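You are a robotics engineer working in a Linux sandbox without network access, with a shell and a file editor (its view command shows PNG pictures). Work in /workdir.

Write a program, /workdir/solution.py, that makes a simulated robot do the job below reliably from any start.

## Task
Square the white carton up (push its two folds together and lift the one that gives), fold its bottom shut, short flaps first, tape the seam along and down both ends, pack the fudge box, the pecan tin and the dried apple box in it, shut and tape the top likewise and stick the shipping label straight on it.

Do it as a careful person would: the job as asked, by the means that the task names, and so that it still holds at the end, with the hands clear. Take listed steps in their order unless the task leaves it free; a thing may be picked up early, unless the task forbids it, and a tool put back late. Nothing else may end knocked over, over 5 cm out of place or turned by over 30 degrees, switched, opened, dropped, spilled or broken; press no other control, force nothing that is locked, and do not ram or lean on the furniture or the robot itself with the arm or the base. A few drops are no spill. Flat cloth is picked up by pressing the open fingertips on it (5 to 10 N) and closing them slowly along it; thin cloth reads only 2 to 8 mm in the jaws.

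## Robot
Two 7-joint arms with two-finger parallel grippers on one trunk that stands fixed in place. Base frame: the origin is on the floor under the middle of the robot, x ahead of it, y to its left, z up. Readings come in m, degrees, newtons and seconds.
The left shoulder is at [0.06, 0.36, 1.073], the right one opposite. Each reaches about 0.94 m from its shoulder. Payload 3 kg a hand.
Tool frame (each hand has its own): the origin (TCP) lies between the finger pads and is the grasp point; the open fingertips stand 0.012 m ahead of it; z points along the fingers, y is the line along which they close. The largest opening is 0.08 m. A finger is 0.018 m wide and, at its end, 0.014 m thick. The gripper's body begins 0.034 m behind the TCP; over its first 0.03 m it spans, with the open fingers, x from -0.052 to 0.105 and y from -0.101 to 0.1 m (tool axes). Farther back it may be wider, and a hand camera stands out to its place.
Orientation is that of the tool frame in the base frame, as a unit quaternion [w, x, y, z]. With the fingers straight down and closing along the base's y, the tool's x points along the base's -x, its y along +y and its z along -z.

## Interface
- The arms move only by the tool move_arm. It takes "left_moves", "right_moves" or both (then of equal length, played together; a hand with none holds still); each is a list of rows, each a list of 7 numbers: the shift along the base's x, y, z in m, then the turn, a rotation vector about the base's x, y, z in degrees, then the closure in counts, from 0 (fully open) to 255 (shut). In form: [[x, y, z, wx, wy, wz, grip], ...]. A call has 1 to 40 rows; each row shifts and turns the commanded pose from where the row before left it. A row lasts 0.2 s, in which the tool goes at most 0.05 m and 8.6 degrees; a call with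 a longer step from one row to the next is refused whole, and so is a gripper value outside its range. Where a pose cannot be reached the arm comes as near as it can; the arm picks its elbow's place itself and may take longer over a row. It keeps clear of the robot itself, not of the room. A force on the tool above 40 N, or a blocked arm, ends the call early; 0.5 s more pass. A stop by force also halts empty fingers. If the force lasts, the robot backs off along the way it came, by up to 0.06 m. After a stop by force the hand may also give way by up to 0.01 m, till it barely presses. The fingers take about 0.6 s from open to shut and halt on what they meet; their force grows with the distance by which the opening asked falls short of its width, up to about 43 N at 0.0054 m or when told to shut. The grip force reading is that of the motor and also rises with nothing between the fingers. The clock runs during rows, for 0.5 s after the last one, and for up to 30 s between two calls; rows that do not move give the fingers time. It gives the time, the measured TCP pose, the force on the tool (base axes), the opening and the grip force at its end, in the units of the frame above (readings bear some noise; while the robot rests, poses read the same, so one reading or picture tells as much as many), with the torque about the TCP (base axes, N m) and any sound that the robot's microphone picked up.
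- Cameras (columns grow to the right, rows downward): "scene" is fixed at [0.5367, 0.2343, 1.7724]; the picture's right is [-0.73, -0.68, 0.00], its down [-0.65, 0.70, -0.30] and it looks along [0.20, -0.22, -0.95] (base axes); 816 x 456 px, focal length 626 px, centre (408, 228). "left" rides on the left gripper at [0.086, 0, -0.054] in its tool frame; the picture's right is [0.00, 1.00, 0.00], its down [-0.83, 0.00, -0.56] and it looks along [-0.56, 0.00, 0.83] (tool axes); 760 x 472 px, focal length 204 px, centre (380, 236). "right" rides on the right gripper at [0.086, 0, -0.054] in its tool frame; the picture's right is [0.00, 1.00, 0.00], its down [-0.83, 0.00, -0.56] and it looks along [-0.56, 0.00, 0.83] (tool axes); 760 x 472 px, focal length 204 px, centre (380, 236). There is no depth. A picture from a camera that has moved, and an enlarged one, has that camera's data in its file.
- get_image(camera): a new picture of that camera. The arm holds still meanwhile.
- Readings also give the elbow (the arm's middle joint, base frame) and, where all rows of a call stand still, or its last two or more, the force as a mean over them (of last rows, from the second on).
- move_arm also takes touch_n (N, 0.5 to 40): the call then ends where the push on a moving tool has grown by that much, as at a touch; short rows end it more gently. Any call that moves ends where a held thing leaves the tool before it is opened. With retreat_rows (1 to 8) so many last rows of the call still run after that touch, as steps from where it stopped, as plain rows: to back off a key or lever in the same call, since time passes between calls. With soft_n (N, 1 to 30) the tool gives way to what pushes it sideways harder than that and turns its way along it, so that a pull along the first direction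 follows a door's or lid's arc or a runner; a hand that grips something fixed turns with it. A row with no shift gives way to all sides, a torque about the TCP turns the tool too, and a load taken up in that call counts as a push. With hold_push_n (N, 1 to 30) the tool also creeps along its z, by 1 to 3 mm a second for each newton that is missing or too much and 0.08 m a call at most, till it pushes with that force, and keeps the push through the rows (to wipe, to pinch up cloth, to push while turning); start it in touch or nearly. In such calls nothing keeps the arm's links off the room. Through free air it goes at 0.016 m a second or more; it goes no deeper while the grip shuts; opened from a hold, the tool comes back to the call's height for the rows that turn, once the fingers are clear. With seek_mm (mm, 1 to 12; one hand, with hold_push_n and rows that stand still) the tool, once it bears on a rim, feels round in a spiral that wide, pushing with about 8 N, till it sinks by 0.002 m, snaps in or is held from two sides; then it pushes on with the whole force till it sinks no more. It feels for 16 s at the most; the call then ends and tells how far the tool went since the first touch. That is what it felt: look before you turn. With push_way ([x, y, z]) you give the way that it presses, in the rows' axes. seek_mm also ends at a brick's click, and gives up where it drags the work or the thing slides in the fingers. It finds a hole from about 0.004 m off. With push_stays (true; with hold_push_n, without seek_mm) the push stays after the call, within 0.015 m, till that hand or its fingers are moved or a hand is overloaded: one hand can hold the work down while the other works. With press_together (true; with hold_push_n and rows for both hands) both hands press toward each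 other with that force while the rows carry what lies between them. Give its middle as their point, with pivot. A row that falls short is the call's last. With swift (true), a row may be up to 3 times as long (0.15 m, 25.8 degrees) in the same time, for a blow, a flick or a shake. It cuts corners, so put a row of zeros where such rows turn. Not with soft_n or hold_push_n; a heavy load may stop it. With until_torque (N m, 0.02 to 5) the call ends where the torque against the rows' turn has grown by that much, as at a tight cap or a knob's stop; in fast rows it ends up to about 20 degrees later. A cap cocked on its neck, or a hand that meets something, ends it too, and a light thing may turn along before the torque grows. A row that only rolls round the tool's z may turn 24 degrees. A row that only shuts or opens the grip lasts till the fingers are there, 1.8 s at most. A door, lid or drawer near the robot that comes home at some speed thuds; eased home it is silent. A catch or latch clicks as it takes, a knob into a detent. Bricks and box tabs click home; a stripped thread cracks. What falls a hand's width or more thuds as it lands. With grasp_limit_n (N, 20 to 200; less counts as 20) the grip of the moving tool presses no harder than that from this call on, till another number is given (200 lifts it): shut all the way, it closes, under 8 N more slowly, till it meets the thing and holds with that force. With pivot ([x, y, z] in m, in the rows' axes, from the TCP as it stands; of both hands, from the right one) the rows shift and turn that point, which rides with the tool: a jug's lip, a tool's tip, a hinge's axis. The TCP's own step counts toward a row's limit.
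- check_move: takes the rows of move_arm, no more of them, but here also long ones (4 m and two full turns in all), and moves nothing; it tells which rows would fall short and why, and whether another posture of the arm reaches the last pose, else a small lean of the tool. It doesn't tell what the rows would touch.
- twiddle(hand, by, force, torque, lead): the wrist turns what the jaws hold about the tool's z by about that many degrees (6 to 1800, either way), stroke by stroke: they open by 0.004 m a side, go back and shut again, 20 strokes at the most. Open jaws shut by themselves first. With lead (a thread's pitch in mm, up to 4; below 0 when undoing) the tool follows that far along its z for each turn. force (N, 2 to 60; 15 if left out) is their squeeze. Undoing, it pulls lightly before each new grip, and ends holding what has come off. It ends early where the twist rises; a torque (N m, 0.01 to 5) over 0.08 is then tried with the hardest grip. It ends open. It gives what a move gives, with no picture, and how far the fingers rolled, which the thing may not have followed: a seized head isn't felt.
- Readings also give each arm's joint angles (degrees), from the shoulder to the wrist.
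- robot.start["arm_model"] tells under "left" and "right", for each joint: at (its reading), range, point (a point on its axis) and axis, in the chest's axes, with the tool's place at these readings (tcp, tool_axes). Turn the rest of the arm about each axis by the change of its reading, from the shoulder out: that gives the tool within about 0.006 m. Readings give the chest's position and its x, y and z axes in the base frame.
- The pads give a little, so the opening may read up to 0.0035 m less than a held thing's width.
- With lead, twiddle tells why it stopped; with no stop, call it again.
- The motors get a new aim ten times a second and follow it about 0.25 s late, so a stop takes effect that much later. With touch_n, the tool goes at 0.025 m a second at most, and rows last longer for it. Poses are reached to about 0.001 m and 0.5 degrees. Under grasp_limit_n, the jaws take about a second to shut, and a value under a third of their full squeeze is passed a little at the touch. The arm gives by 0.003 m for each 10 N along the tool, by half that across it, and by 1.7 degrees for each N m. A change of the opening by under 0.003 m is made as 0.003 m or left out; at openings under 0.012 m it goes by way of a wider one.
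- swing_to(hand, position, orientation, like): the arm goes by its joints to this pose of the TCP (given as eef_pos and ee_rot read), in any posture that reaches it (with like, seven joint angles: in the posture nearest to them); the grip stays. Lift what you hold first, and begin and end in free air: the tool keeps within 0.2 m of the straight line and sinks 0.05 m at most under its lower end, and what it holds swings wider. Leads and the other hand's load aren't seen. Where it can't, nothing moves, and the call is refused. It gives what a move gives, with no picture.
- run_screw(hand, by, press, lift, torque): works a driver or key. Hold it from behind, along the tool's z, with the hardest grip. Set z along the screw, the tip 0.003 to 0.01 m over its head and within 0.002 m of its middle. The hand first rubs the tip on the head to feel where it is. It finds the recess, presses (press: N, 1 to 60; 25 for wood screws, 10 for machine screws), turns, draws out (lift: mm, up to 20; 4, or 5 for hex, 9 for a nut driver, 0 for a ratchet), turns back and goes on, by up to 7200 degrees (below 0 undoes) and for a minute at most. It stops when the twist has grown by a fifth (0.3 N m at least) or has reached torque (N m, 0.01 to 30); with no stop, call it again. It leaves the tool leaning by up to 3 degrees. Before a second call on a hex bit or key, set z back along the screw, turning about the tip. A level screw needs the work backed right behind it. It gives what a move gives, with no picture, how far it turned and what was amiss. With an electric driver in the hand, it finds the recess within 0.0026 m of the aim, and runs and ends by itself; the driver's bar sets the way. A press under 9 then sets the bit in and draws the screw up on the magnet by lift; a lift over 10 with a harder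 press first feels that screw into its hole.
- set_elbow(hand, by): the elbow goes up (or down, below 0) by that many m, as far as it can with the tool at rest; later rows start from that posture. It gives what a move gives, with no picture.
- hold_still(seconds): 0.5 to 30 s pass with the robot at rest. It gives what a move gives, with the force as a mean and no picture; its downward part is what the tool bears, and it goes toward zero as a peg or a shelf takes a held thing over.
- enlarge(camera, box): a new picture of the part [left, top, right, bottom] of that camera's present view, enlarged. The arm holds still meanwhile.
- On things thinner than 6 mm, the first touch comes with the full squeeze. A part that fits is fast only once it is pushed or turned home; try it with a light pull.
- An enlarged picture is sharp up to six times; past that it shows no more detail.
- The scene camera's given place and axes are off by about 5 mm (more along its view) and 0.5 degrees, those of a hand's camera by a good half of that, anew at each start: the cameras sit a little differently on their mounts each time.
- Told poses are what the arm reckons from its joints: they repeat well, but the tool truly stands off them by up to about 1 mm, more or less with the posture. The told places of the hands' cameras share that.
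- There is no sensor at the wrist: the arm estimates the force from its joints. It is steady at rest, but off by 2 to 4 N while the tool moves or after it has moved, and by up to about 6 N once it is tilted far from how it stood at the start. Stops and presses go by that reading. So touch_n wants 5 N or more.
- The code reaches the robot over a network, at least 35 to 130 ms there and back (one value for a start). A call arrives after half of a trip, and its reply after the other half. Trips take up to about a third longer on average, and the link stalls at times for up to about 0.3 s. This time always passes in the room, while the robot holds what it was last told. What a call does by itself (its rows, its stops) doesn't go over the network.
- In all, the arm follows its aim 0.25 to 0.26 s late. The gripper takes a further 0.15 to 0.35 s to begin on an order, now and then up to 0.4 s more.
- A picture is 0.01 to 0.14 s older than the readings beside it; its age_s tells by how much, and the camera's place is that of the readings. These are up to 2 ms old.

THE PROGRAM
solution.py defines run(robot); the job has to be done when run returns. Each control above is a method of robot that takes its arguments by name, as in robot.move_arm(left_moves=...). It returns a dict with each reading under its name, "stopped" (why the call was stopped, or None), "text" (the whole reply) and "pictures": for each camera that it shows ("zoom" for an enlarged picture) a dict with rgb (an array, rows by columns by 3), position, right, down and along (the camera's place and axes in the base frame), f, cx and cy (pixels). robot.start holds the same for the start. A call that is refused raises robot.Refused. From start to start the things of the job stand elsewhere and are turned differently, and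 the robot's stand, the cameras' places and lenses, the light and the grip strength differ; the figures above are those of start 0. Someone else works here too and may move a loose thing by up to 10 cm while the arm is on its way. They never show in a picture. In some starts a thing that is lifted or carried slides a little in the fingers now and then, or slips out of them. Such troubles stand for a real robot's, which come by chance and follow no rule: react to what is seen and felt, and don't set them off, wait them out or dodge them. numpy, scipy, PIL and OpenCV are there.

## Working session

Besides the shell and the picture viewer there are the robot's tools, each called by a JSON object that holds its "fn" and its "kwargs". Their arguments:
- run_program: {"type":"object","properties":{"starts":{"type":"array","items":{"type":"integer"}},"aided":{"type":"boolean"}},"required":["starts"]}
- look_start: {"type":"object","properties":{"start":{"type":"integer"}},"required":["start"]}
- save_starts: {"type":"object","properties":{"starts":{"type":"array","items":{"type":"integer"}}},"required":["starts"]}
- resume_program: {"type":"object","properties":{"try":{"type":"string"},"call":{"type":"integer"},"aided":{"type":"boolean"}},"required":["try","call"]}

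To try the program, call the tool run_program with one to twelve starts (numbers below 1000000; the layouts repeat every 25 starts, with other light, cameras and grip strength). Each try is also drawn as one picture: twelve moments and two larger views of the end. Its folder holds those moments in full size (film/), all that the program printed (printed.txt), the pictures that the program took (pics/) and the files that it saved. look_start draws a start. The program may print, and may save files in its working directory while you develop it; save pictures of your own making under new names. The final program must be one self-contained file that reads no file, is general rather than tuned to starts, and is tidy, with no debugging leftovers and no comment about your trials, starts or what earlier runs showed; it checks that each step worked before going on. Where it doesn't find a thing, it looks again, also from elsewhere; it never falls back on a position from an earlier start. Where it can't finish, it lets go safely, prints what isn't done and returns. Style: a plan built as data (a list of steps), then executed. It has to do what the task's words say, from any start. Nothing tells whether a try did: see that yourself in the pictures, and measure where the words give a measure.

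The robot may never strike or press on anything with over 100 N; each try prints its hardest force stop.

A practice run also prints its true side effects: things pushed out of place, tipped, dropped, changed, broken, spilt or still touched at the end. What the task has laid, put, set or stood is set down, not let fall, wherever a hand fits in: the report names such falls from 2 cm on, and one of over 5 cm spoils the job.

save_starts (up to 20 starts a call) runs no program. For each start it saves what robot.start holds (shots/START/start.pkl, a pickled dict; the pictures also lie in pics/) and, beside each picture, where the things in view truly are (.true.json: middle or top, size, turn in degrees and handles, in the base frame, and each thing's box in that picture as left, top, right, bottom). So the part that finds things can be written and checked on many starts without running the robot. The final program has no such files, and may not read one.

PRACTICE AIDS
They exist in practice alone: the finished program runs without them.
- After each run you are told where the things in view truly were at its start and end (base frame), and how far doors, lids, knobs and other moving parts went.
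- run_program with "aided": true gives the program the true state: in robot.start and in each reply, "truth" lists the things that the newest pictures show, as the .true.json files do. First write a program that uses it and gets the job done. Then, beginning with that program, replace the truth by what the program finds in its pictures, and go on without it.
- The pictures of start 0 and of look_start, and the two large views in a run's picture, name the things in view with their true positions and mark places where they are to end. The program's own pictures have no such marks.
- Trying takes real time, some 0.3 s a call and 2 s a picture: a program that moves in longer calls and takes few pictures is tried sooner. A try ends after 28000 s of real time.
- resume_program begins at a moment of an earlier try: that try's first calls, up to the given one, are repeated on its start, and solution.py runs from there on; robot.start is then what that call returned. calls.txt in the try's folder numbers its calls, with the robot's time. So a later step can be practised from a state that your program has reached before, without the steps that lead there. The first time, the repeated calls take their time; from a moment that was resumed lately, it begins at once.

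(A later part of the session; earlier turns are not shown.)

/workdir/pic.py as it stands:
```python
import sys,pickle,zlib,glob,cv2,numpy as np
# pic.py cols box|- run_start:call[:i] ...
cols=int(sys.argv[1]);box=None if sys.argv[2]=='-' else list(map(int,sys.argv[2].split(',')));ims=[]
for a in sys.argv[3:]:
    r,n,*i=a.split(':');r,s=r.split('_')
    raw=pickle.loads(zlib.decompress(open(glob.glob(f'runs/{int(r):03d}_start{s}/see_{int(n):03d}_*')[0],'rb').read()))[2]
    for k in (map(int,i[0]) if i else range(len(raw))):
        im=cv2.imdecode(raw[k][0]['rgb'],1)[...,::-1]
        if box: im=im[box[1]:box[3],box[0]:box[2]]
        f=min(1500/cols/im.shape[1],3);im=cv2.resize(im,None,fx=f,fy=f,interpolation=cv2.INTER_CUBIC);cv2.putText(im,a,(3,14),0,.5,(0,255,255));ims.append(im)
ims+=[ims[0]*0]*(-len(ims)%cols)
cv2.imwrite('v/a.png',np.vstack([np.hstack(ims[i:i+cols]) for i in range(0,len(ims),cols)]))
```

```bash
cd /workdir && sed -n 1,200p src/b_see.py
```

```text
# ---------------------------------------------------------------- the things

WHITE, RED, PURPLE, BLUE, GREEN, YELLOW, ORANGE, SLATE, DARK, HIDDEN = range(10)
TAPE = (YELLOW, ORANGE)
TABLE_HUE = (0.6, -0.12)
# A colour's hue is (log red/green, log blue/green).
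HUES = [(WHITE, (0.02, -0.05)), (RED, TABLE_HUE), (PURPLE, (0.47, 0.6)), (BLUE, (-0.3, 0.4)), (GREEN, (-0.5, -0.5)),
        (YELLOW, (0.3, -1.1)), (YELLOW, (0.15, -0.75)), (ORANGE, (0.5, -0.75)), (SLATE, (-0.11, 0.15))]


def votes(pro, neutral=()):
    """For each colour, how it speaks for a thing being at a pixel."""
    table = -np.ones(HIDDEN + 1, np.float32)
    table[[HIDDEN, *neutral]] = 0
    table[list(pro)] = 1
    return table


CARTON, FUDGE, TIN, APPLE, GUN, FEEDER = "carton", "fudge box", "pecan tin", "dried apple box", "tape gun", "label feeder"
GOODS = {FUDGE: (0.1, 0.052, 0.036), TIN: (0.056, 0.056, 0.062), APPLE: (0.085, 0.05, 0.04)}
LOOSE = (*GOODS, GUN)
BODY = {name: [block((-0.5, 0.5), (-0.5, 0.5), (0, 1)) * size] for name, size in GOODS.items()}
# The gun's frame has its origin under the roll's hub and x along the handle; the feeder's is that of its label.
HANDLE = block((-0.183, -0.056), (-0.0366, -0.0146), (0.012, 0.046))
ROLLER = vec(0.112, -0.0596, 0.029)
GUN_BODY = [HANDLE, drum(0.006, 0, 0.053, (0, 0.058)), drum(*ROLLER[:2], 0.012, (0, 0.058))]
TAPE_SPAN = np.vstack([block([x], [y], (0.005, 0.053)) for x, y in ((0.046, 0.035), (0.121, -0.052))])
LABEL = block((-0.057, 0.057), (-0.038, 0.038), [0.075])
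FEEDER_BODY = [block((-0.033, 0.085), (-0.06, 0.06), (0, 0.075)), LABEL]
# A stance is a way in which a thing can rest: how it is tipped over, and the turn after which it looks the same.
FLAT = np.eye(3)
BOX_STANCES = [(FLAT, 180), (rot(X, 90), 180), (rot(X, 90) @ rot(Z, 90), 180)]
# The gun may also lie on its other side, its belly, its back or its nose: so far rolled round its handle, and pitched.
GUN_RESTS = [(0, 0), (180, 0), (90, -7), (-90, -20), (-90, 49)]
# layers: (convex solids, colour votes) to match in pictures; body: blocks to keep clear of.
Kind = namedtuple("Kind", "layers body stances")
KINDS = {
    GUN: Kind([([HANDLE, drum(0.006, 0, 0.036, [0.058])], votes([BLUE], [WHITE, SLATE, DARK, *TAPE])),
               ([*GUN_BODY, TAPE_SPAN], votes([BLUE, *TAPE], [WHITE, SLATE, DARK]))],
              GUN_BODY, [(rot(Y, pitch) @ rot(X, roll), 360) for roll, pitch in GUN_RESTS]),
    FUDGE: Kind([(BODY[FUDGE], votes([PURPLE], [WHITE, SLATE, DARK]))], BODY[FUDGE], BOX_STANCES),
    TIN: Kind([([drum(0, 0, 0.028, (0, 0.062))], votes([GREEN, YELLOW], [WHITE, DARK, ORANGE]))],
              BODY[TIN], [(FLAT, 1), (rot(X, 90), 180)]),
    APPLE: Kind([(BODY[APPLE], votes([YELLOW], [WHITE, DARK, ORANGE]))], BODY[APPLE], BOX_STANCES),
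    FEEDER: Kind([(FEEDER_BODY, votes([SLATE, DARK], [WHITE, BLUE])), ([LABEL], 2 * votes([WHITE]))], FEEDER_BODY, [(FLAT, 360)]),
}


class Placed:
    """What has a place on the table as its first three fields."""

    @property
    def place(self):
        return Place(*self[:3])

    def at(self, place, **changes):
        return self._replace(**place._asdict(), **changes)


class Thing(Placed, namedtuple("Thing", "x y yaw lift roll pitch stance name")):
    """A loose thing: its place, how far it is raised and tilted by what it rests on, and the number of its stance."""

    @classmethod
    def flat(cls, name, place):
        return cls(*place, 0, 0, 0, 0, name)

    @property
    def period(self):
        return KINDS[self.name].stances[self.stance][1]

    @property
    def size(self):
        kind = KINDS[self.name]
        return np.ptp(np.vstack(kind.body) @ kind.stances[self.stance][0].T, axis=0)

    @property
    def askew(self):
        return bool(self.roll or self.pitch)

    def resting(self, place):
        return self.at(place, lift=0, roll=0, pitch=0)

    def turned_to(self, yaw):
        """The same thing, told by another of the turns in which it looks alike."""
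        roll, pitch, _ = rot(Z, self.yaw - yaw) @ (self.roll, self.pitch, 0)
        return self._replace(yaw=yaw, roll=roll, pitch=pitch)

    def pose(self, pose):
        """A pose that is given for the thing at rest at the origin, where the thing is now."""
        middle = Z * self.size[2] / 2
        return self.place.pose(pose.moved(-middle).turned(rot(X, self.roll) @ rot(Y, self.pitch)).moved(middle + self.lift * Z))

    def tipped(self, pose):
        """A pose that is given for the thing lying flat at the origin, as it is when the thing rests there in its stance."""
        kind = KINDS[self.name]
        R, body = kind.stances[self.stance][0], np.vstack(kind.body)
        middle = Z * body[:, 2].max() / 2
        return pose.moved(-middle).turned(R).moved(-Z * ((body - middle) @ R[2]).min())

    def solids(self, parts=None):
        frame = self.pose(self.tipped(Pose(0 * Z, FLAT, 0)))
        return [part @ frame.R.T + frame.p for part in parts or KINDS[self.name].body]

    def roof(self):
        """Points all over the thing's top."""
        spans = [np.transpose([part.min(axis=0), part.max(axis=0)]) for part in self.at(BASE).solids()]
        return self.place.point(np.vstack([lattice((xs, ys, (top, top)), 0.012) for xs, ys, (_, top) in spans]))


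LENGTH, WIDTH, FLAP, BOARD = 0.22, 0.15, 0.075, 0.0035
END, SIDE = LENGTH / 2 + BOARD, WIDTH / 2 + BOARD
ON_FLAPS, ON_BOTTOM, FLOOR = 0.176, 0.1035, 0.005
# The outline of a finger as its hand's camera sees it, in tool axes from the pad's face.
FINGER_OUTLINE = np.array([(-PAD, 0, -0.0056), (-PAD, 0.009, -0.0056), (PAD, 0.009, -0.0056), (PAD, 0.009, 0.0089), (PAD, 0, 0.0089),
                           (PAD, FINGER, 0.0089), (PAD, FINGER, -0.0056), (PAD, 0.0265, -0.0236)])
PANEL = block((-1, 1), (0, 1), (0, 1))
EDGES = np.array([((u, v, 0.7), X) for v in (0, 1) for u in sweep(-0.875, 0.875, 0.125)]
                 + [((u, v, 0.7), Y) for u in (-1, 1) for v in sweep(0.125, 0.875, 0.125)])
# An edge that two panels share counts once.
OWN_EDGES = np.array([[(index % 4 < 2 or abs(u) < 1) and (index < 4 or v > 0) for u, v, _ in EDGES[:, 0]] for index in range(8)])
# Changes to try in fitting: shifts, a turn, turns that leave one end wall where it is, the shear, and each flap.
CARTON_STEPS = np.insert(np.diag((0.005, 0.005, 1.5, 3, 5, 5, 5, 5)), [3], [(side * 0.006, 0, 3, -3, 0, 0, 0, 0) for side in HANDS], 0)
DOUBT = vec(0, 0, 1.5, 1.5, 0.45, 0.45, 0.45, 0.45)
CARD_VOTES = votes([WHITE, ORANGE], [DARK, SLATE, PURPLE, GREEN, YELLOW, BLUE])


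class Carton(Placed, namedtuple("Carton", "x y yaw shear near far left right rim lying")):
    """The carton: its place, the angle of its corners, how far each flap at its mouth is folded in,
    the height of their hinges when it stands, and whether it lies with its mouth toward -x."""

    @property
    def spread(self):
        """Whether it stands with its flaps bent out, ready for packing."""
        return not self.lying and max(self.left, self.right) < -20

    def holds(self, thing):
        return self.rim == ON_BOTTOM and (abs(self.place.local((thing.x, thing.y, 0))) < (SIDE, END, 1)).all()

    def panels(self):
        """For the four walls and then their flaps: the middle of the foot, and the half width, height and thickness."""
        across = vec(sin(self.shear), -cos(self.shear), 0) * WIDTH / 2
        along, outward = Y * LENGTH / 2, vec(cos(self.shear), sin(self.shear), 0)
        walls, flaps = [], []
        for middle, half, normal, angle, drop in (
                (-across, along, -X, self.near, 0), (across, along, X, self.far, 0),
                (along, across, outward, self.left, 0.004), (-along, across, -outward, self.right, 0.004)):
            up, face = Z * cos(angle) - normal * sin(angle), normal * cos(angle) + Z * sin(angle)
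            walls.append((middle, half, self.rim * Z, BOARD * normal))
            flaps.append((middle + (self.rim - drop) * Z, 0.98 * half, FLAP * up, BOARD * face))
        panels = np.array(walls + flaps)
        if self.lying:
            panels = panels @ rot(Y, 90)
            panels[:, 0] += (self.rim + FLAP) / 2, 0, across[0] + BOARD
        return self.place.point(panels[:, 0]), panels[:, 1:] @ rot(Z, self.yaw).T

    def solids(self, hollow=False):
        feet, sizes = self.panels()
        corners = feet[:, None] + PANEL @ sizes
        return list(corners) if hollow else [np.vstack(corners[:4]), *corners[4:]]

    def edges(self, eye):
        """Points on the panels' edges that show from the eye, and each edge's direction there."""
        feet, sizes = self.panels()
        points, ways = (feet[:, None] + EDGES[:, 0] @ sizes)[OWN_EDGES], (EDGES[:, 1] @ sizes)[OWN_EDGES]
        start, end = ((p - feet[:, None]) @ np.linalg.inv(sizes) - (0, 0.5, 0.5) for p in (eye, points))
        part = start[..., 2:] / (start - end + 1e-9)[..., 2:]
        crossed = (abs(start + part * (end - start)) < (1, 0.5, 1)) & (0 < part) & (part < 0.99)
        shown = ~crossed.all(axis=2).any(axis=0)
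        return points[shown], ways[shown]


# ---------------------------------------------------------------- seeing

class View:
    """A picture, sorted into colours."""

    def __init__(self, picture, hidden):
        rgb = cv2.GaussianBlur(picture["rgb"].astype(np.float32), (0, 0), 0.7) + 4
        self.rgb = cv2.resize(rgb, None, fx=2, fy=2)
        self.eye = np.array(picture["position"]) - TABLE_TOP
        self.axes = np.array([picture["right"], picture["down"], picture["along"]], float)
        self.focal, self.centre = 2 * picture["f"], 2 * vec(picture["cx"], picture["cy"]) - 0.5
        self.hidden = self.cover(hidden, 10)
        self.hidden[int(self.centre[1] + 0.74 * self.focal):] = True
        shade = cv2.GaussianBlur(np.log(self.rgb[..., 1]), (0, 0), 1.2)
        self.slopes = np.dstack([*np.gradient(shade), ~self.hidden])
        self.colours = None

    def hues(self):
        return np.log(self.rgb[..., ::2] / self.rgb[..., 1:2])

    def table_light(self):
        """The colour cast and the brightness that the red table top shows."""
        seen = ~self.hidden[::4, ::4]
        hues, bright = self.hues()[::4, ::4][seen], self.rgb[::4, ::4, 0][seen]
        reddish = abs(hues[:, 1] - TABLE_HUE[1]) < 0.35
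        table = reddish & (hues[:, 0] > np.percentile(hues[reddish, 0], 95) - 0.2)
        return np.median(hues[table], axis=0) - TABLE_HUE, np.median(bright[table])
```

```bash
cd /workdir && ls runs/071_start1006/ | head -80 | tr '\n' ' '; python3 pic.py 2 - 71_1006:207 71_1006:209 71_1017:118 71_1010:117
```

```text
  File "/workdir/pic.py", line 6, in <module>
    raw=pickle.loads(zlib.decompress(open(glob.glob(f'runs/{int(r):03d}_start{s}/see_{int(n):03d}_*')[0],'rb').read()))[2]
                                          ~~~~~~~~~~~~~~~~~~~~~~~~~~~~~~~~~~~~~~~~~~~~~~~~~~~~~~~~~~~^^^
IndexError: list index out of range
```

View /workdir/v/a.png

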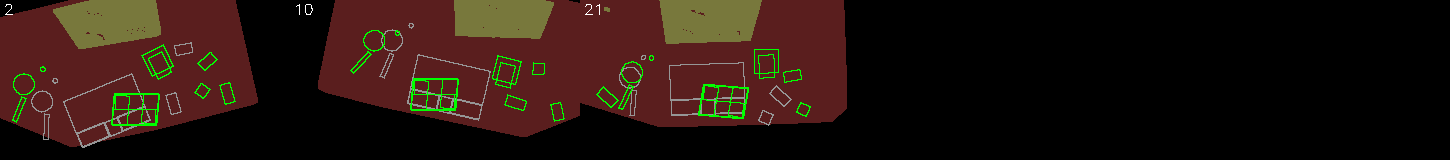

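```bash
cd /workdir && python3 pic.py 2 - 71_1006:207 71_1017:118 71_1010:117 71_1014:239
```

```text
(no output)
```

View /workdir/v/a.png

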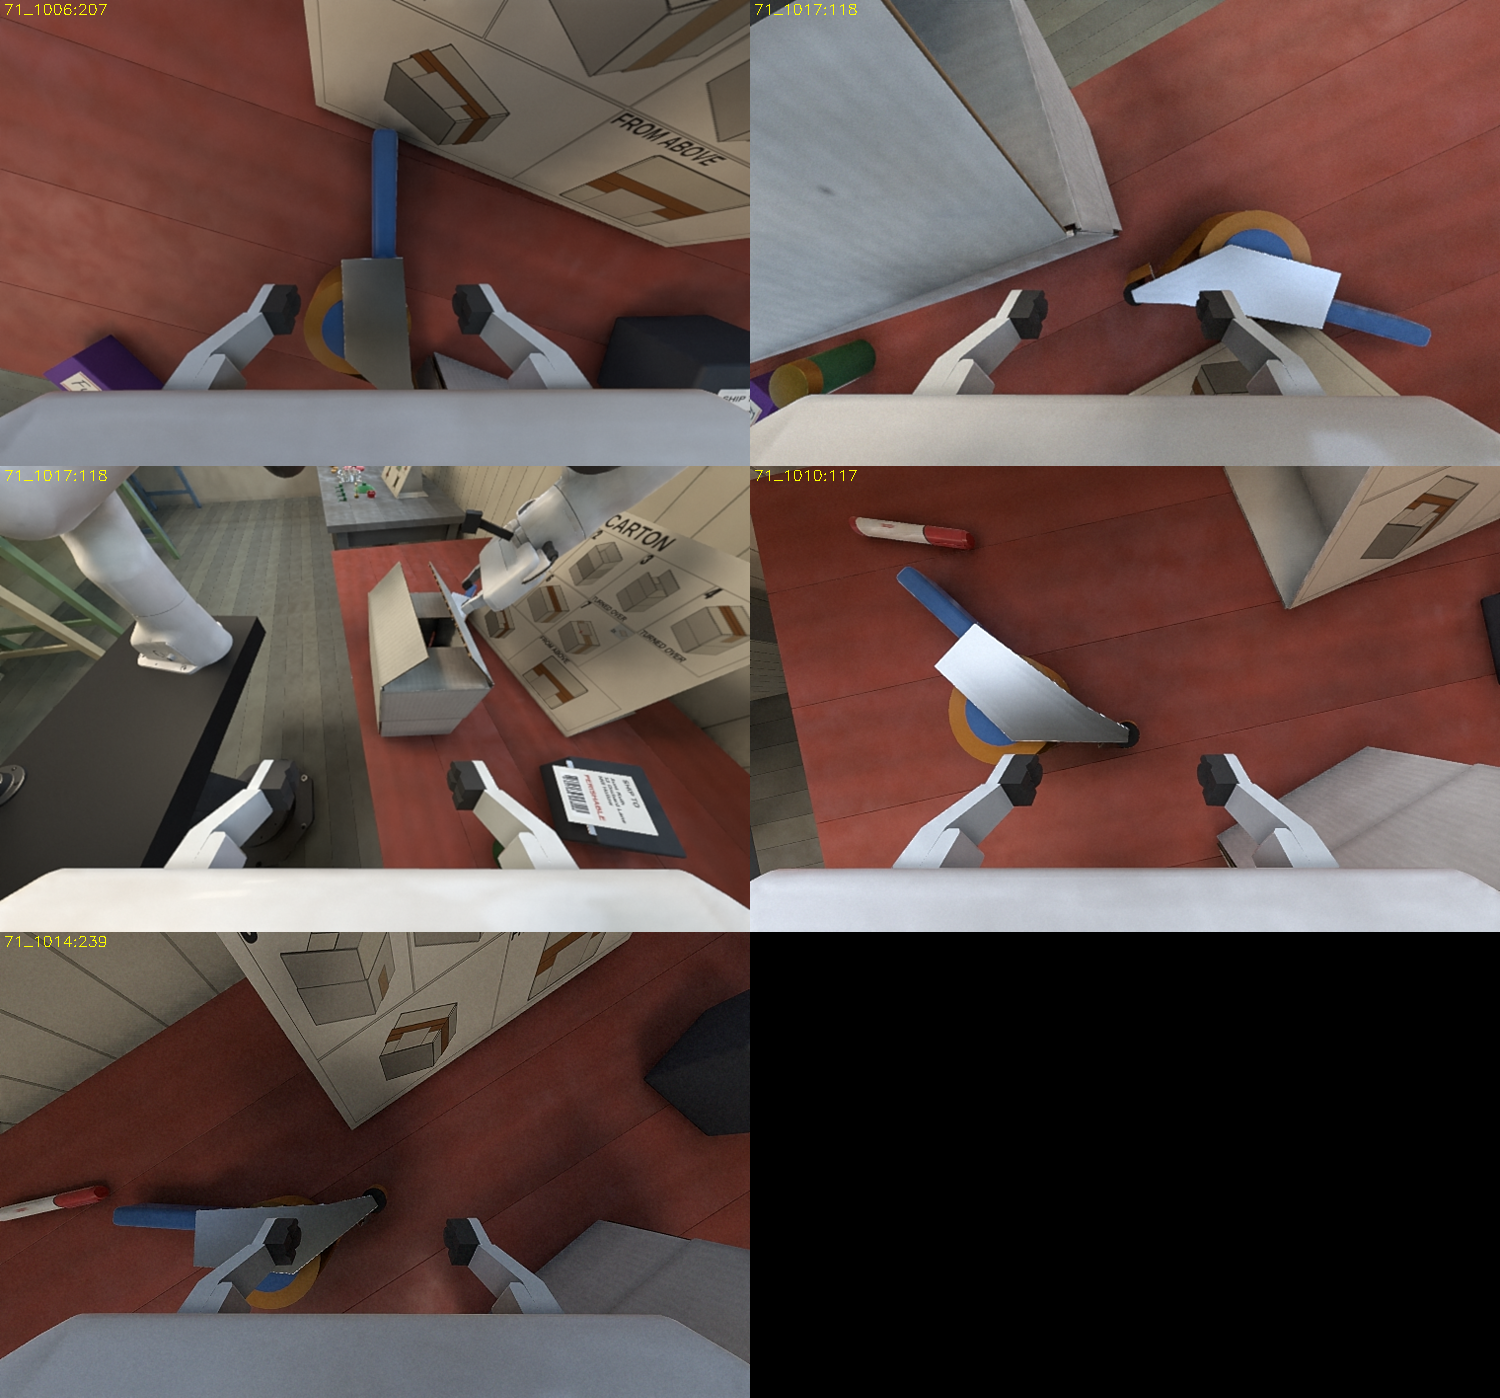

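```bash
cd /workdir && sed -n 200,540p src/b_see.py
```

```text
        return np.median(hues[table], axis=0) - TABLE_HUE, np.median(bright[table])

    def sort_colours(self, cast, brightness):
        ticks = (np.arange(128) - 63.5) / 32
        gaps = [np.add.outer((ticks - red) ** 2, (ticks - blue) ** 2) for _, (red, blue) in HUES]
        nearest = np.array([colour for colour, _ in HUES], np.uint8)[np.argmin(gaps, axis=0)]
        index = np.clip((self.hues() - np.float32(cast)) * 32 + 64, 0, 127).astype(np.uint8)
        self.colours = nearest[index[..., 0], index[..., 1]]
        self.colours[(self.colours == WHITE) & (self.rgb[..., 1] < 0.55 * brightness)] = DARK
        self.colours[(self.colours == SLATE) & (self.rgb[..., 1] > 0.9 * brightness)] = WHITE
        self.colours[self.hidden] = HIDDEN

    def project(self, points):
        seen = (points - self.eye) @ self.axes.T
        return self.centre + self.focal * seen[..., :2] / np.maximum(seen[..., 2:], 0.02)

    def draw(self, mask, solids, corner=(0, 0)):
        for points in solids:
            outline = cv2.convexHull(np.rint((self.project(points) - corner) * 16).astype(np.int32))
            cv2.fillConvexPoly(mask, outline, 1, shift=4)
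        return mask

    def cover(self, solids, margin=0):
        """The pixels that the solids cover."""
        ahead = [points for points in solids if ((points - self.eye) @ self.axes[2]).max() > 0.02]
        mask = self.draw(np.zeros(self.rgb.shape[:2], np.uint8), ahead)
        return cv2.dilate(mask, np.ones((2 * margin + 1,) * 2)) > 0

    def sample(self, image, points, outside=0):
        """The image's values where a grid of points shows."""
        return cv2.remap(image, self.project(points).astype(np.float32), None, cv2.INTER_NEAREST,
                         borderMode=cv2.BORDER_CONSTANT, borderValue=outside)

    def shows(self, colours, points):
        """For each point, whether the picture has one of the colours there."""
        return np.isin(self.sample(self.colours, points[None], HIDDEN)[0], colours)

    def contrast(self, points, ways, robot=False):
        """How well the picture bears out edges that run these ways through the points."""
        run = self.project(points + 0.01 * ways) - self.project(points)
        down, right, seen = self.sample(self.slopes, points[None])[0].T
        slope = abs(right * run[:, 1] - down * run[:, 0]) / (np.linalg.norm(run, axis=1) + 1e-9)
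        return (slope / (slope + (0.1 if robot else 0.012)) - 0.45) @ np.maximum(seen, robot)

    def mount_error(self, pose):
        """How far a hand's camera sits off its stated place, in tool axes, going by where the open fingers show."""
        corners = FINGER_OUTLINE + pose.w / 2 * Y
        marks = np.array([(start + part * way, way) * vec(1, side, 1) for start, way in zip(corners, np.diff(corners, axis=0))
                          for part in sweep(0.15, 0.85, 0.14) for side in (1, -1)]) @ pose.R.T

        def score(error):
            return self.contrast(marks[:, 0] + pose.p - pose.R @ error, marks[:, 1], robot=True) - 2e4 * error @ error

        return climb(score, max(block(*[sweep(-0.009, 0.009, 0.0015)] * 3), key=score), 0.001 * np.eye(3), 4)[0]

    def ground(self):
        """Where each pixel's ray meets the table's plane."""
        columns, rows = np.meshgrid(*(np.arange(n, dtype=np.float32) for n in self.rgb.shape[1::-1]))
        rays = np.dstack([columns - self.centre[0], rows - self.centre[1], np.full_like(rows, self.focal)]) @ self.axes
        return self.eye + rays * (self.eye[2] / np.maximum(-rays[..., 2:], 1))


class Evidence:
    """The votes of the pixels of one picture around some solids."""

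    def __init__(self, view, ballot, solids, margin):
        points = np.vstack(solids)
        self.view, self.pixel = view, max((points.mean(0) - view.eye) @ view.axes[2], 0.05) / view.focal
        pixels, size = view.project(points), np.array(ballot.shape[::-1])
        self.corner = np.clip(pixels.min(0) - margin / self.pixel, 0, size - 2).astype(int)
        end = np.clip(pixels.max(0) + margin / self.pixel, self.corner + 2, size).astype(int)
        self.ballot = ballot[self.corner[1]:end[1], self.corner[0]:end[0]]
        self.soft = cv2.GaussianBlur(self.ballot, (0, 0), 2)

    def mask(self, solids):
        return self.view.draw(np.zeros(self.soft.shape, np.uint8), solids, self.corner)

    def score(self, solids):
        """The area that speaks for the solids less that against them, in square centimetres."""
        mask = self.mask(solids)
        return cv2.mean(self.soft, mask)[0] * cv2.countNonZero(mask) * (100 * self.pixel) ** 2

    def tally(self, solids):
        """Pixel counts: for and against inside the outline, all inside, and for and against just outside."""
        mask = self.mask(solids)
        rim, band = (cv2.dilate(mask, np.ones((2 * int(width / self.pixel) + 1,) * 2)) for width in (0.003, 0.012))
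        inside, outside = self.ballot[mask > 0], self.ballot[band > rim]
        return vec((inside > 0).sum(), (inside < 0).sum(), inside.size, (outside > 0).sum(), (outside < 0).sum() + 0.2 * outside.size)


# Shares of the pixels: for a thing and against it inside its outline, and for it just outside.
Match = namedtuple("Match", "pro contra spill")


def match(evidence, solids):
    pro, contra, inside, spill, clean = sum(item.tally(solids) for item in evidence)
    return Match(pro / (inside + 1), contra / (inside + 1), spill / (spill + clean + 1))


def climb(score, start, steps, levels):
    """Pattern search for the values with the highest score, by steps that halve from level to level."""
    best, steps = np.array(start, float), np.vstack([steps, -steps])
    top = score(best)
    for level in range(levels):
        for _ in range(10):
            before = best
            for change in steps / 2 ** level:
                if change.any() and (value := score(best + change)) > top:
                    best, top = best + change, value
            if best is before:
                break
            if (value := score(2 * best - before)) > top:
                best, top = 2 * best - before, value
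    return best, top


def fit_thing(guess, layers, fallen):
    """The score and the state of the thing near the guess that best fits the evidence for its layers."""
    def score(values):
        thing = Thing(*values, *guess[6:])
        area = sum(item.score(parts) for solids, items in layers for parts in [thing.solids(solids)] for item in items)
        sunk = max(0, -min(part[:, 2].min() for part in thing.solids())) if fallen else 0
        return area - abs(area) * (0.03 * bool(guess.stance) + abs(values[3:]) @ (0.5, 0.001, 0.001) + 5 * sunk)

    steps = np.diag((0.02, 0.02, 14 * (guess.period > 1), 0.02, 14, 14))
    ends = [climb(score, guess._replace(yaw=guess.yaw + turn)[:6], steps[:3], 2) for turn in range(0, guess.period, 30)]
    start = max(ends, key=lambda end: end[1])[0]
    steps[:2, :2] = steps[:2, :2] @ rot(Z, -start[2])[:2, :2]
    if fallen:
        rays = [item.view.eye - (*start[:2], 0) for item in layers[0][1]]
        steps = np.vstack([steps] + [0.02 * vec(x / z, y / z, 0, 1, 0, 0) for x, y, z in rays])
    values, top = climb(score, start, steps if fallen else steps[:3] / 4, 5)
    return top, Thing(*values, *guess[6:])._replace(yaw=wrap(values[2], guess.period))


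CELL = 0.005
GRID = np.dstack(np.meshgrid(np.arange(0.2, 1.35, CELL), np.arange(-0.95, 1.15, CELL), 0.0, indexing="ij"))


def cells(chart, points):
    """The values of a chart of the table under the points."""
    index = np.clip(np.rint((points[..., :2] - GRID[0, 0, :2]) / CELL), 0, np.array(chart.shape) - 1).astype(int)
    return chart[index[..., 0], index[..., 1]]


def footprint(points):
    corners = np.rint((points[:, 1::-1] - GRID[0, 0, 1::-1]) / CELL * 16).astype(np.int32)
    return cv2.fillConvexPoly(np.zeros(GRID.shape[:2], np.uint8), cv2.convexHull(corners), 1, shift=4) > 0


def depth(region):
    """How far each cell lies inside the region."""
    return cv2.distanceTransform(region.astype(np.uint8), cv2.DIST_L2, 5) * CELL


def patches(region, width, area):
    """The parts of a region that are at least so wide and so large, with their holes filled."""
    opened = cv2.morphologyEx(region.astype(np.uint8), cv2.MORPH_OPEN, np.ones((round(width / CELL),) * 2))
    outlines = cv2.findContours(opened, cv2.RETR_EXTERNAL, cv2.CHAIN_APPROX_SIMPLE)[-2]
    return cv2.drawContours(0 * opened, [part for part in outlines if cv2.contourArea(part) * CELL ** 2 > area], -1, 1, cv2.FILLED) > 0


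class Scene:
    """What is known of the table and the things on it."""

    def __init__(self, rig):
        self.rig, self.light, self.mount_errors = rig, {}, {hand: [] for hand in HANDS}
        self.things, self.carton = {}, None
        self.table = self.clutter = np.zeros(GRID.shape[:2], bool)

    def look(self, *hands):
        views = []
        for hand in hands:
            view, pose, errors = View(self.rig.picture(hand), self.rig.solids(hand)), self.rig.pose(hand), self.mount_errors[hand]
            if hand not in self.light:
                self.light[hand] = view.table_light()
            if len(errors) < 5 and pose.w > 0.075:
                errors.append(view.mount_error(pose))
            view.eye += pose.R @ np.median(errors, axis=0)
            view.sort_colours(*self.light[hand])
            views.append(view)
        return views

    def contents(self):
        return [name for name in GOODS if self.carton.holds(self.things[name])]

    def bodies(self, but=()):
        parts = [part for name, thing in self.things.items() if name not in but for part in thing.solids()]
        return parts + (self.carton.solids(self.carton.spread) if self.carton and CARTON not in but else [])

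    def heights(self, but=(), margin=0.01):
        """A chart of how high things stand on the table."""
        chart = np.minimum(1.6 * depth(self.clutter) + 0.02 * self.clutter, 0.3 * ("clutter" not in but)).astype(np.float32)
        for points in self.bodies(but):
            chart = np.maximum(chart, footprint(points) * np.float32(points[:, 2].max()))
        return cv2.dilate(chart, cv2.getStructuringElement(cv2.MORPH_ELLIPSE, (2 * round(margin / CELL) + 1,) * 2))

    def heights_of(self, name):
        return self.heights(but=[other for other in (*KINDS, CARTON, "clutter") if other != name])

    def chart_table(self, views):
        red = np.any([view.sample(view.colours, GRID, HIDDEN) == RED for view in views], axis=0)
        top = patches(red, 0.025, 0.01) | self.table
        if not top.any():
            raise Trouble("the table is not in sight")
        self.table = footprint(GRID[top])

    def chart_clutter(self, views):
        """Chart whatever stands on the table besides the things of the job."""
        bare, taken = np.zeros((2, *GRID.shape[:2]), bool)
        known = [np.vstack(thing.solids()) for thing in (self.carton, *self.things.values())]
        for view in views:
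            colours = view.sample(np.where(view.cover(known, 8), np.uint8(HIDDEN), view.colours), GRID, HIDDEN)
            bare |= colours == RED
            taken |= (colours != RED) & (colours != HIDDEN)
        self.clutter = patches(taken & ~bare & (depth(self.table) > 0.025), 0.015, 0.0003)

    def peaks(self, views, ballots, height, size, near):
        """The likeliest spots on the table for a thing of that size."""
        charts = [view.sample(np.maximum(ballot, 0), GRID + height * Z) for view, ballot in zip(views, ballots)]
        chart = cv2.blur((np.max(charts, axis=0) + np.mean(charts, axis=0)) * (self.table & ~self.clutter), (round(size / CELL),) * 2)
        if near:
            chart[np.linalg.norm(GRID[..., :2] - near[:2], axis=2) > 0.15] = 0
        spots, floor = [], 0.2 * chart.max()
        while len(spots) < 4 and chart.max() > floor:
            spots.append(GRID[np.unravel_index(chart.argmax(), chart.shape)][:2])
            chart[np.linalg.norm(GRID[..., :2] - spots[-1], axis=2) < 1.3 * size] = 0
        return spots

    def ballots(self, views, table, name):
        """Each picture's votes on a thing, without those that the other things account for."""
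        ballots, carton = [], self.carton
        for view in views:
            ballot, covered = table[view.colours], view.cover(self.bodies([name]), 2)
            telling = np.isin(view.colours, (PURPLE, GREEN, BLUE))
            if name in GOODS:
                yellow = view.cover(self.bodies([name, FUDGE, FEEDER, CARTON]), 2)
                if carton and not carton.spread:
                    yellow |= view.cover(carton.solids(), 2)
                telling |= ~yellow
            ballots.append(ballot * (~covered | (view.colours == RED) | (telling & (ballot > 0))))
        return ballots

    def seek(self, name, views, lost=False):
        """Find a thing in the pictures and note how it lies; tell whether it was found.

        One that is lost may lie anywhere, in any stance and on anything."""
        kind, last = KINDS[name], None if lost else self.things.get(name)
        ballots = [self.ballots(views, table, name) for _, table in kind.layers]
        outline, lift, found = np.vstack(kind.layers[0][0]), last.lift if last else 0, []
        fallen = lost or bool(last and last.askew)
        spots = self.peaks(views, ballots[0], lift + 0.8 * outline[:, 2].max(), np.ptp(outline[:, 1]), last)
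        for spot in spots + ([last[:2]] if last and name == GUN else []):
            around = [Place(*spot, yaw).point(outline + lift * Z) for yaw in range(0, 360, 45)]
            layers = [(solids, [Evidence(view, ballot, around, 0.04) for view, ballot in zip(views, layer)])
                      for (solids, _), layer in zip(kind.layers, ballots)]
            stances = range(len(kind.stances)) if fallen else [last.stance if last else 0]
            thing = max(fit_thing(Thing(*spot, last.yaw if last else 0, lift, 0, 0, stance, name), layers, fallen) for stance in stances)[1]
            if fallen and not cells(self.heights([name], 0), thing.roof()).any():
                floor = FLOOR * self.carton.holds(thing)
                thing = max(fit_thing(Thing(*thing[:3], floor, 0, 0, stance, name), layers, False) for stance in stances)[1]
            fits = [match(items, thing.solids(solids)) for solids, items in layers]
            if min(fit.pro for fit in fits) > 0.15:
                found.append((fits[-1].pro - 2 * fits[-1].contra - 1.5 * fits[-1].spill, thing))
        quality, thing = max(found, default=(0, None))
        if quality > 0.05:
            self.things[name] = thing
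        return quality > 0.05

    def confirms(self, name, views):
        """Whether the pictures bear out that a thing lies as noted."""
        solids, table = KINDS[name].layers[0]
        parts = self.things[name].solids(solids)
        return match([Evidence(view, ballot, parts, 0.02) for view, ballot in zip(views, self.ballots(views, table, name))], parts).contra < 0.2

    def fit_carton(self, views, guesses, flat=False):
        """The carton near one of the guesses that best fits the pictures, and how well it does."""
        plain = (depth(self.table) > 0.01) & (depth(~self.clutter) > 0.015)
        around = [part for guess in guesses for part in guess.solids()]
        evidence = [Evidence(view, np.where(cells(plain, view.ground()), ballot, np.minimum(ballot, 0)), around, 0.14)
                    for view, ballot in zip(views, self.ballots(views, CARD_VOTES, CARTON))]
        results = []
        for guess in guesses:
            def outline(values, guess=guess):
                solids = Carton(*values, *guess[8:]).solids()
                return sum(item.score(solids) for item in evidence) - np.sqrt(1 + abs(values - guess[:8])) @ DOUBT

            def score(values, guess=guess, outline=outline):
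                carton = Carton(*values, *guess[8:])
                return outline(values) + 0.4 * sum(view.contrast(*carton.edges(view.eye)) for view in views)

            values, top = climb(outline, guess[:8], 8 * CARTON_STEPS[:3], 7 if flat else 4)
            if not flat:
                values = max((climb(score, start, CARTON_STEPS[:6], 2)[0] for start in (values, guess[:8])), key=score)
                for flap in np.eye(8, dtype=bool)[4:]:
                    values = max([values] + [np.where(flap, angle, values) for angle in range(-70, 106, 5)], key=score)
                values, top = climb(score, values, CARTON_STEPS, 4)
            results.append((top, Carton(*values, *guess[8:])))
        carton = max(results)[1]
        return carton, match(evidence, carton.solids())

    def seek_carton(self, views, guesses):
        """Find the carton near one of the guesses and note how it is, with what is in it; tell whether it was found."""
        carton, fit = self.fit_carton(views, guesses)
        found = fit.pro > 0.08 + 3 * fit.contra
        if found:
            for thing in map(self.things.get, self.contents()):
                self.things[thing.name] = thing.at(carton.place.shifted(*self.carton.place.inverse.shifted(*thing.place)))
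            self.carton = carton
        return found

    def seek_lost_carton(self, views):
        spots = self.peaks(views, self.ballots(views, votes([WHITE]), CARTON), 0.07, 0.15, None)
        return any(self.seek_carton(views, [self.carton.at(Place(*spot, self.carton.yaw + turn)) for turn in (-45, 0, 45, 90)])
                   for spot in sorted(spots, key=self.carton.place.distance))

    def seek_flat_carton(self, views):
        """Find the flat carton, and by the slits between its flaps which way round it lies."""
        found = []
        for spot in self.peaks(views, self.ballots(views, votes([WHITE]), CARTON), 0, 0.22, None):
            guesses = [Carton(*spot, yaw, 2, 0, 0, 0, 0, ON_FLAPS, True) for yaw in (-40, 0, 40)]
            carton, fit = self.fit_carton(views, guesses, flat=True)
            if fit.pro > 0.4 and fit.contra < 0.08 and fit.spill < 0.25:
                found.append((fit.spill + fit.contra - fit.pro, carton))
        if not found:
            return False
        carton = min(found)[1]
        carton = carton._replace(yaw=wrap(carton.yaw, 180))
        slit = {}
        for side in HANDS:
            ys = side * (LENGTH - WIDTH) / 2 + np.arange(-0.015, 0.015, 0.001)
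            lines = carton.place.point([[(end * x, y, 0.01) for y in ys] for end in (1, -1) for x in sweep(0.06, 0.115, 0.005)])
            rows = np.vstack([view.sample(view.rgb[..., 1] * ~view.hidden, lines) for view in views])
            rows = rows[rows.min(axis=1) > 0]
            slit[side] = np.median(1 - rows.min(axis=1) / np.median(rows, axis=1)) if len(rows) else 0.15
        self.carton = carton._replace(yaw=carton.yaw - 180 * (slit[RIGHT] > slit[LEFT]))
        return True
```

```bash
cd /workdir && cat v/pre.py; cat v/refit.py; cat pic.py; cat v/fakelib.py | head -60
```

```text
import glob,pickle,time,zlib,os
exec(compile(''.join(open(f).read() for f in sorted(glob.glob('src/*.py'))),'sol','exec'))
exec(open('dev/truth.py').read())
from PIL import Image
np.set_printoptions(precision=3,suppress=True,linewidth=170)
def I(v): return '['+' '.join(f'{x:.0f}' for x in v)+']'
L=pickle.load(open('dev/layouts.pkl','rb'))
class R_:
    def __init__(s,S): s.start=S
rig=Rig(R_(L[0][4]))
def rich(x):
    if isinstance(x,tuple) and x and isinstance(x[0],str) and x[0][0]=='@': return globals()[x[0][1:]](*x[1])
    if isinstance(x,dict): return {k:rich(v) for k,v in x.items()}
    return x
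CAL={}
def cal(d):
    if d not in CAL:
        CAL[d]={}
        if 54<=int(d[5:8])<=55 and not os.environ.get('NOCAL'):
            V=load(d+'/see_003_flat.pk')[2];S,rows=pickle.load(open(d+'/rows.pkl','rb'));r=Rig(R_(S));r.reading=rows[0][3]
            CAL[d]={v.camera:v.axes@r.pose(v.camera).R@v.mount_error(r.pose(v.camera)) for v in V}
    return CAL[d]
def load(f):
    step,S,raw,cams,args,T=pickle.loads(zlib.decompress(open(f,'rb').read()));sc=Scene(None);vars(sc).update(rich(S));V=[]
    if 'places' in S: sc.things={k:Thing.flat(k,p) for k,p in sc.places.items()}
    for r,c in zip(raw,cams):
        v=View({**r[0],'rgb':cv2.imdecode(r[0]['rgb'],1)},r[1]);v.sort_colours(*sc.light[c]);v.camera=c;V.append(v);v.eye=v.eye+cal(os.path.dirname(f)).get(c,np.zeros(3))@v.axes
    return step,sc,V,[rich(a) for a in args],T
PAL=np.array([(255,255,255),(150,40,40),(160,60,220),(60,120,255),(0,200,0),(240,220,0),(255,130,0),(110,130,160),(40,40,40),(0,90,90)],np.uint8)
def crop(v,solids,size=400,pad=.35,cls=False,more=()):
    im=(PAL[v.colours] if cls else np.clip(v.rgb,0,255).astype(np.uint8)).copy();p=v.project(np.vstack(solids));c=(p.min(0)+p.max(0))/2;h=np.ptp(p,axis=0).max()*(.5+pad);k=size/2/h
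    im=cv2.warpAffine(im,np.array([[k,0,size/2-k*c[0]],[0,k,size/2-k*c[1]]]),(size,size),flags=cv2.INTER_NEAREST if cls else cv2.INTER_CUBIC)
    for S,col in((solids,(0,255,0)),(more,(255,0,255))):
        for s in S: cv2.polylines(im,[cv2.convexHull(np.rint(((v.project(s)-c)*k+size/2)*16).astype(np.int32))],True,col,1,cv2.LINE_AA,4)
    return im
def sheet(tiles,cols=4,out='v/a.png'):
    tiles=list(tiles)+[tiles[0]*0]*(-len(tiles)%cols);Image.fromarray(np.vstack([np.hstack(tiles[i:i+cols]) for i in range(0,len(tiles),cols)])).save(out)
exec(open('v/pre.py').read())
E={};t0=time.time();n=0
for f in sorted(glob.glob(os.environ.get('G','runs/067_*/see_*.pk'))):
    if 'carton' in f or 'flat' in f: continue
    step,sc,V,args,T=load(f);name=args[0];P=true_places(T).get(name)
    if P is None: continue
    ok=sc.seek(name,V,lost=len(V)>2);n+=1;p=sc.things.get(name)
    e=np.r_[P.local(p.place.point((0,0,0)))[:2]*1000,wrap(p.yaw-P.yaw,p.period)] if ok else np.ones(3)*99
    if abs(e).max()>7: print(f,len(V),I(e),np.array(p[3:7]))
    else: E.setdefault(name,[]).append(e)
for k,v in E.items(): print(k,len(v),np.mean(v,0).round(1),np.std(v,0).round(1))
print(n,time.time()-t0)
import sys,pickle,zlib,glob,cv2,numpy as np
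# pic.py cols box|- run_start:call[:i] ...
cols=int(sys.argv[1]);box=None if sys.argv[2]=='-' else list(map(int,sys.argv[2].split(',')));ims=[]
for a in sys.argv[3:]:
    r,n,*i=a.split(':');r,s=r.split('_')
    raw=pickle.loads(zlib.decompress(open(glob.glob(f'runs/{int(r):03d}_start{s}/see_{int(n):03d}_*')[0],'rb').read()))[2]
    for k in (map(int,i[0]) if i else range(len(raw))):
        im=cv2.imdecode(raw[k][0]['rgb'],1)[...,::-1]
        if box: im=im[box[1]:box[3],box[0]:box[2]]
        f=min(1500/cols/im.shape[1],3);im=cv2.resize(im,None,fx=f,fy=f,interpolation=cv2.INTER_CUBIC);cv2.putText(im,a,(3,14),0,.5,(0,255,255));ims.append(im)
ims+=[ims[0]*0]*(-len(ims)%cols)
cv2.imwrite('v/a.png',np.vstack([np.hstack(ims[i:i+cols]) for i in range(0,len(ims),cols)]))
import inspect,glob,pickle,os,time,traceback
exec(compile(''.join(open(f).read() for f in sorted(glob.glob('src/*.py'))),'sol','exec'))
from PIL import Image
np.set_printoptions(precision=3,suppress=True,linewidth=170)
L=pickle.load(open('dev/layouts.pkl','rb'));VERB=os.environ.get('V');L[11][0][GUN]=(.9,.56,-20);L[11][3][(GRID[...,1]>.46)&(GRID[...,0]<1.05)]=0
class Fake:
    class Refused(Exception): pass
    def __init__(s,S): s.start=S;s.t=0;s.calls=0;s.pics=0;s.notes={};s.pts=[]
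    def bind(s,job):
        s.job=job;s.q={h:job.rig.joints(h) for h in HANDS};s.aim=dict(job.rig.aim)
    def note(s,k,v,extra=''):
        if k not in s.notes: s.notes[k]=[0,extra,'<'.join(f'{x.function}:{x.lineno-x.frame.f_code.co_firstlineno}' for x in inspect.stack(0) if hasattr(Job,x.function) and x.function!='travel')]
        s.notes[k][0]=max(s.notes[k][0],round(float(v),3))
    def reply(s):
        r={'stopped':None}
        for h in HANDS:
            a=s.aim[h];n=NAME[h];r.update({n+'_eef_pos':a.p+TABLE_TOP,n+'_ee_rot':np.roll(Rotation.from_matrix(a.R).as_quat(),1),n+'_gripper_width':max(a.w,(.022 if s.job.held.name==GUN else .05) if s.job.held and s.job.held.hand==h else 0),n+'_joint angles':s.q[h],n+'_mean force':[0,0,0]})
        return r
    def check(s,chart):
        P={}
        for h in HANDS:
            a=s.aim[h];J=s.job.rig.arms[h].forward(s.q[h])[2];ball=np.vstack([np.eye(3),-np.eye(3)])
            P[h]=np.vstack([hand_points(a),J[5]+ball*.055,(J[5]*.7+J[3]*.3)+ball*.06]);p=P[h]
            pen=(cells(chart,p)-p[:,2])*cells(s.job.scene.table,p)
            if pen.max()>.002 and not(pen[:len(HAND_POINTS)].max()<=.002 and pen[-12:].max()<=.002): s.note('hit'+NAME[h][0],pen.max(),p[pen.argmax()])
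            if s.rec: s.pts.append(s.job.station.local(p[p[:,2]<.1]))
        d=np.linalg.norm(P[1][::5,None]-P[-1][::5],axis=2).min()
        if d<.012: s.note('hands',.012-d)
    def move_arm(s,left_moves=None,right_moves=None,**kw):
        s.calls+=1;chart=s.job.scene.heights(but=['carton']+[GUN]*s.gun+list(s.job.held or ())[:1],margin=0)
        for i in range(len(left_moves or right_moves)):
            for h,rows in((LEFT,left_moves),(RIGHT,right_moves)):
                if not rows: continue
                r=np.array(rows[i]);assert np.linalg.norm(r[:3])<=.05 and np.linalg.norm(r[3:6])<=8.6
                a=s.aim[h];a=s.aim[h]=Pose(a.p+r[:3],Rotation.from_rotvec(r[3:6],degrees=True).as_matrix()@a.R,.08*(1-r[6]/255))
                q,miss=s.job.rig.arms[h].solve(a,s.q[h],40)
                if abs(q-s.q[h]).max()>35: s.note('jump'+NAME[h][0],abs(q-s.q[h]).max(),I(q))
                s.q[h]=q
                if miss>.002: s.note('miss'+NAME[h][0],miss,I(q)+f' {s.job.rig.arms[h].slack(a):.3f}')
            s.t+=.2
            if i%2==0: s.check(chart)
        s.check(chart);s.t+=.5;return s.reply()
    def swing_to(s,hand,position,orientation,like):
        h=LEFT if hand=='left' else RIGHT;s.aim[h]=a=Pose(np.array(position)-TABLE_TOP,Rotation.from_quat(np.roll(orientation,-1)).as_matrix(),s.aim[h].w)
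        q,miss=s.job.rig.arms[h].solve(a,like,100);s.t+=6;s.note('sw'+hand[0],abs(q-s.q[h]).max().round(),I(q))
        if VERB: print('    swing',hand,s.q[h].round(),q.round())
        s.q[h]=q
        if miss>.002: s.note('swing',miss,q.round())
        return s.reply()
def look(self,*c): self.rig.robot.pics+=len(c);return [type("V",(),{"shows":lambda *a:np.zeros(1)})()]
Scene.look=look;Scene.confirms=Scene.seek=lambda *a,**k:True
Scene.fit_carton=lambda self,v,g,*a,**k:(g[0],Match(1,0,0))
Job.check_held=lambda s:None;Job.pinch=lambda s,*h:s.rig.grip(h,0)
Job.taped=lambda s,side:s.tp[side]
Job.labelled=lambda s:s.tp.get(0,s.now=="press_label") or s.tp.update({0:True})
_rt=Job.roll_tape
def rt(s): _rt(s);s.tp[LEFT]=True
Job.roll_tape=rt
_ob=Job.observe
def ob(s,*g,**k):
```

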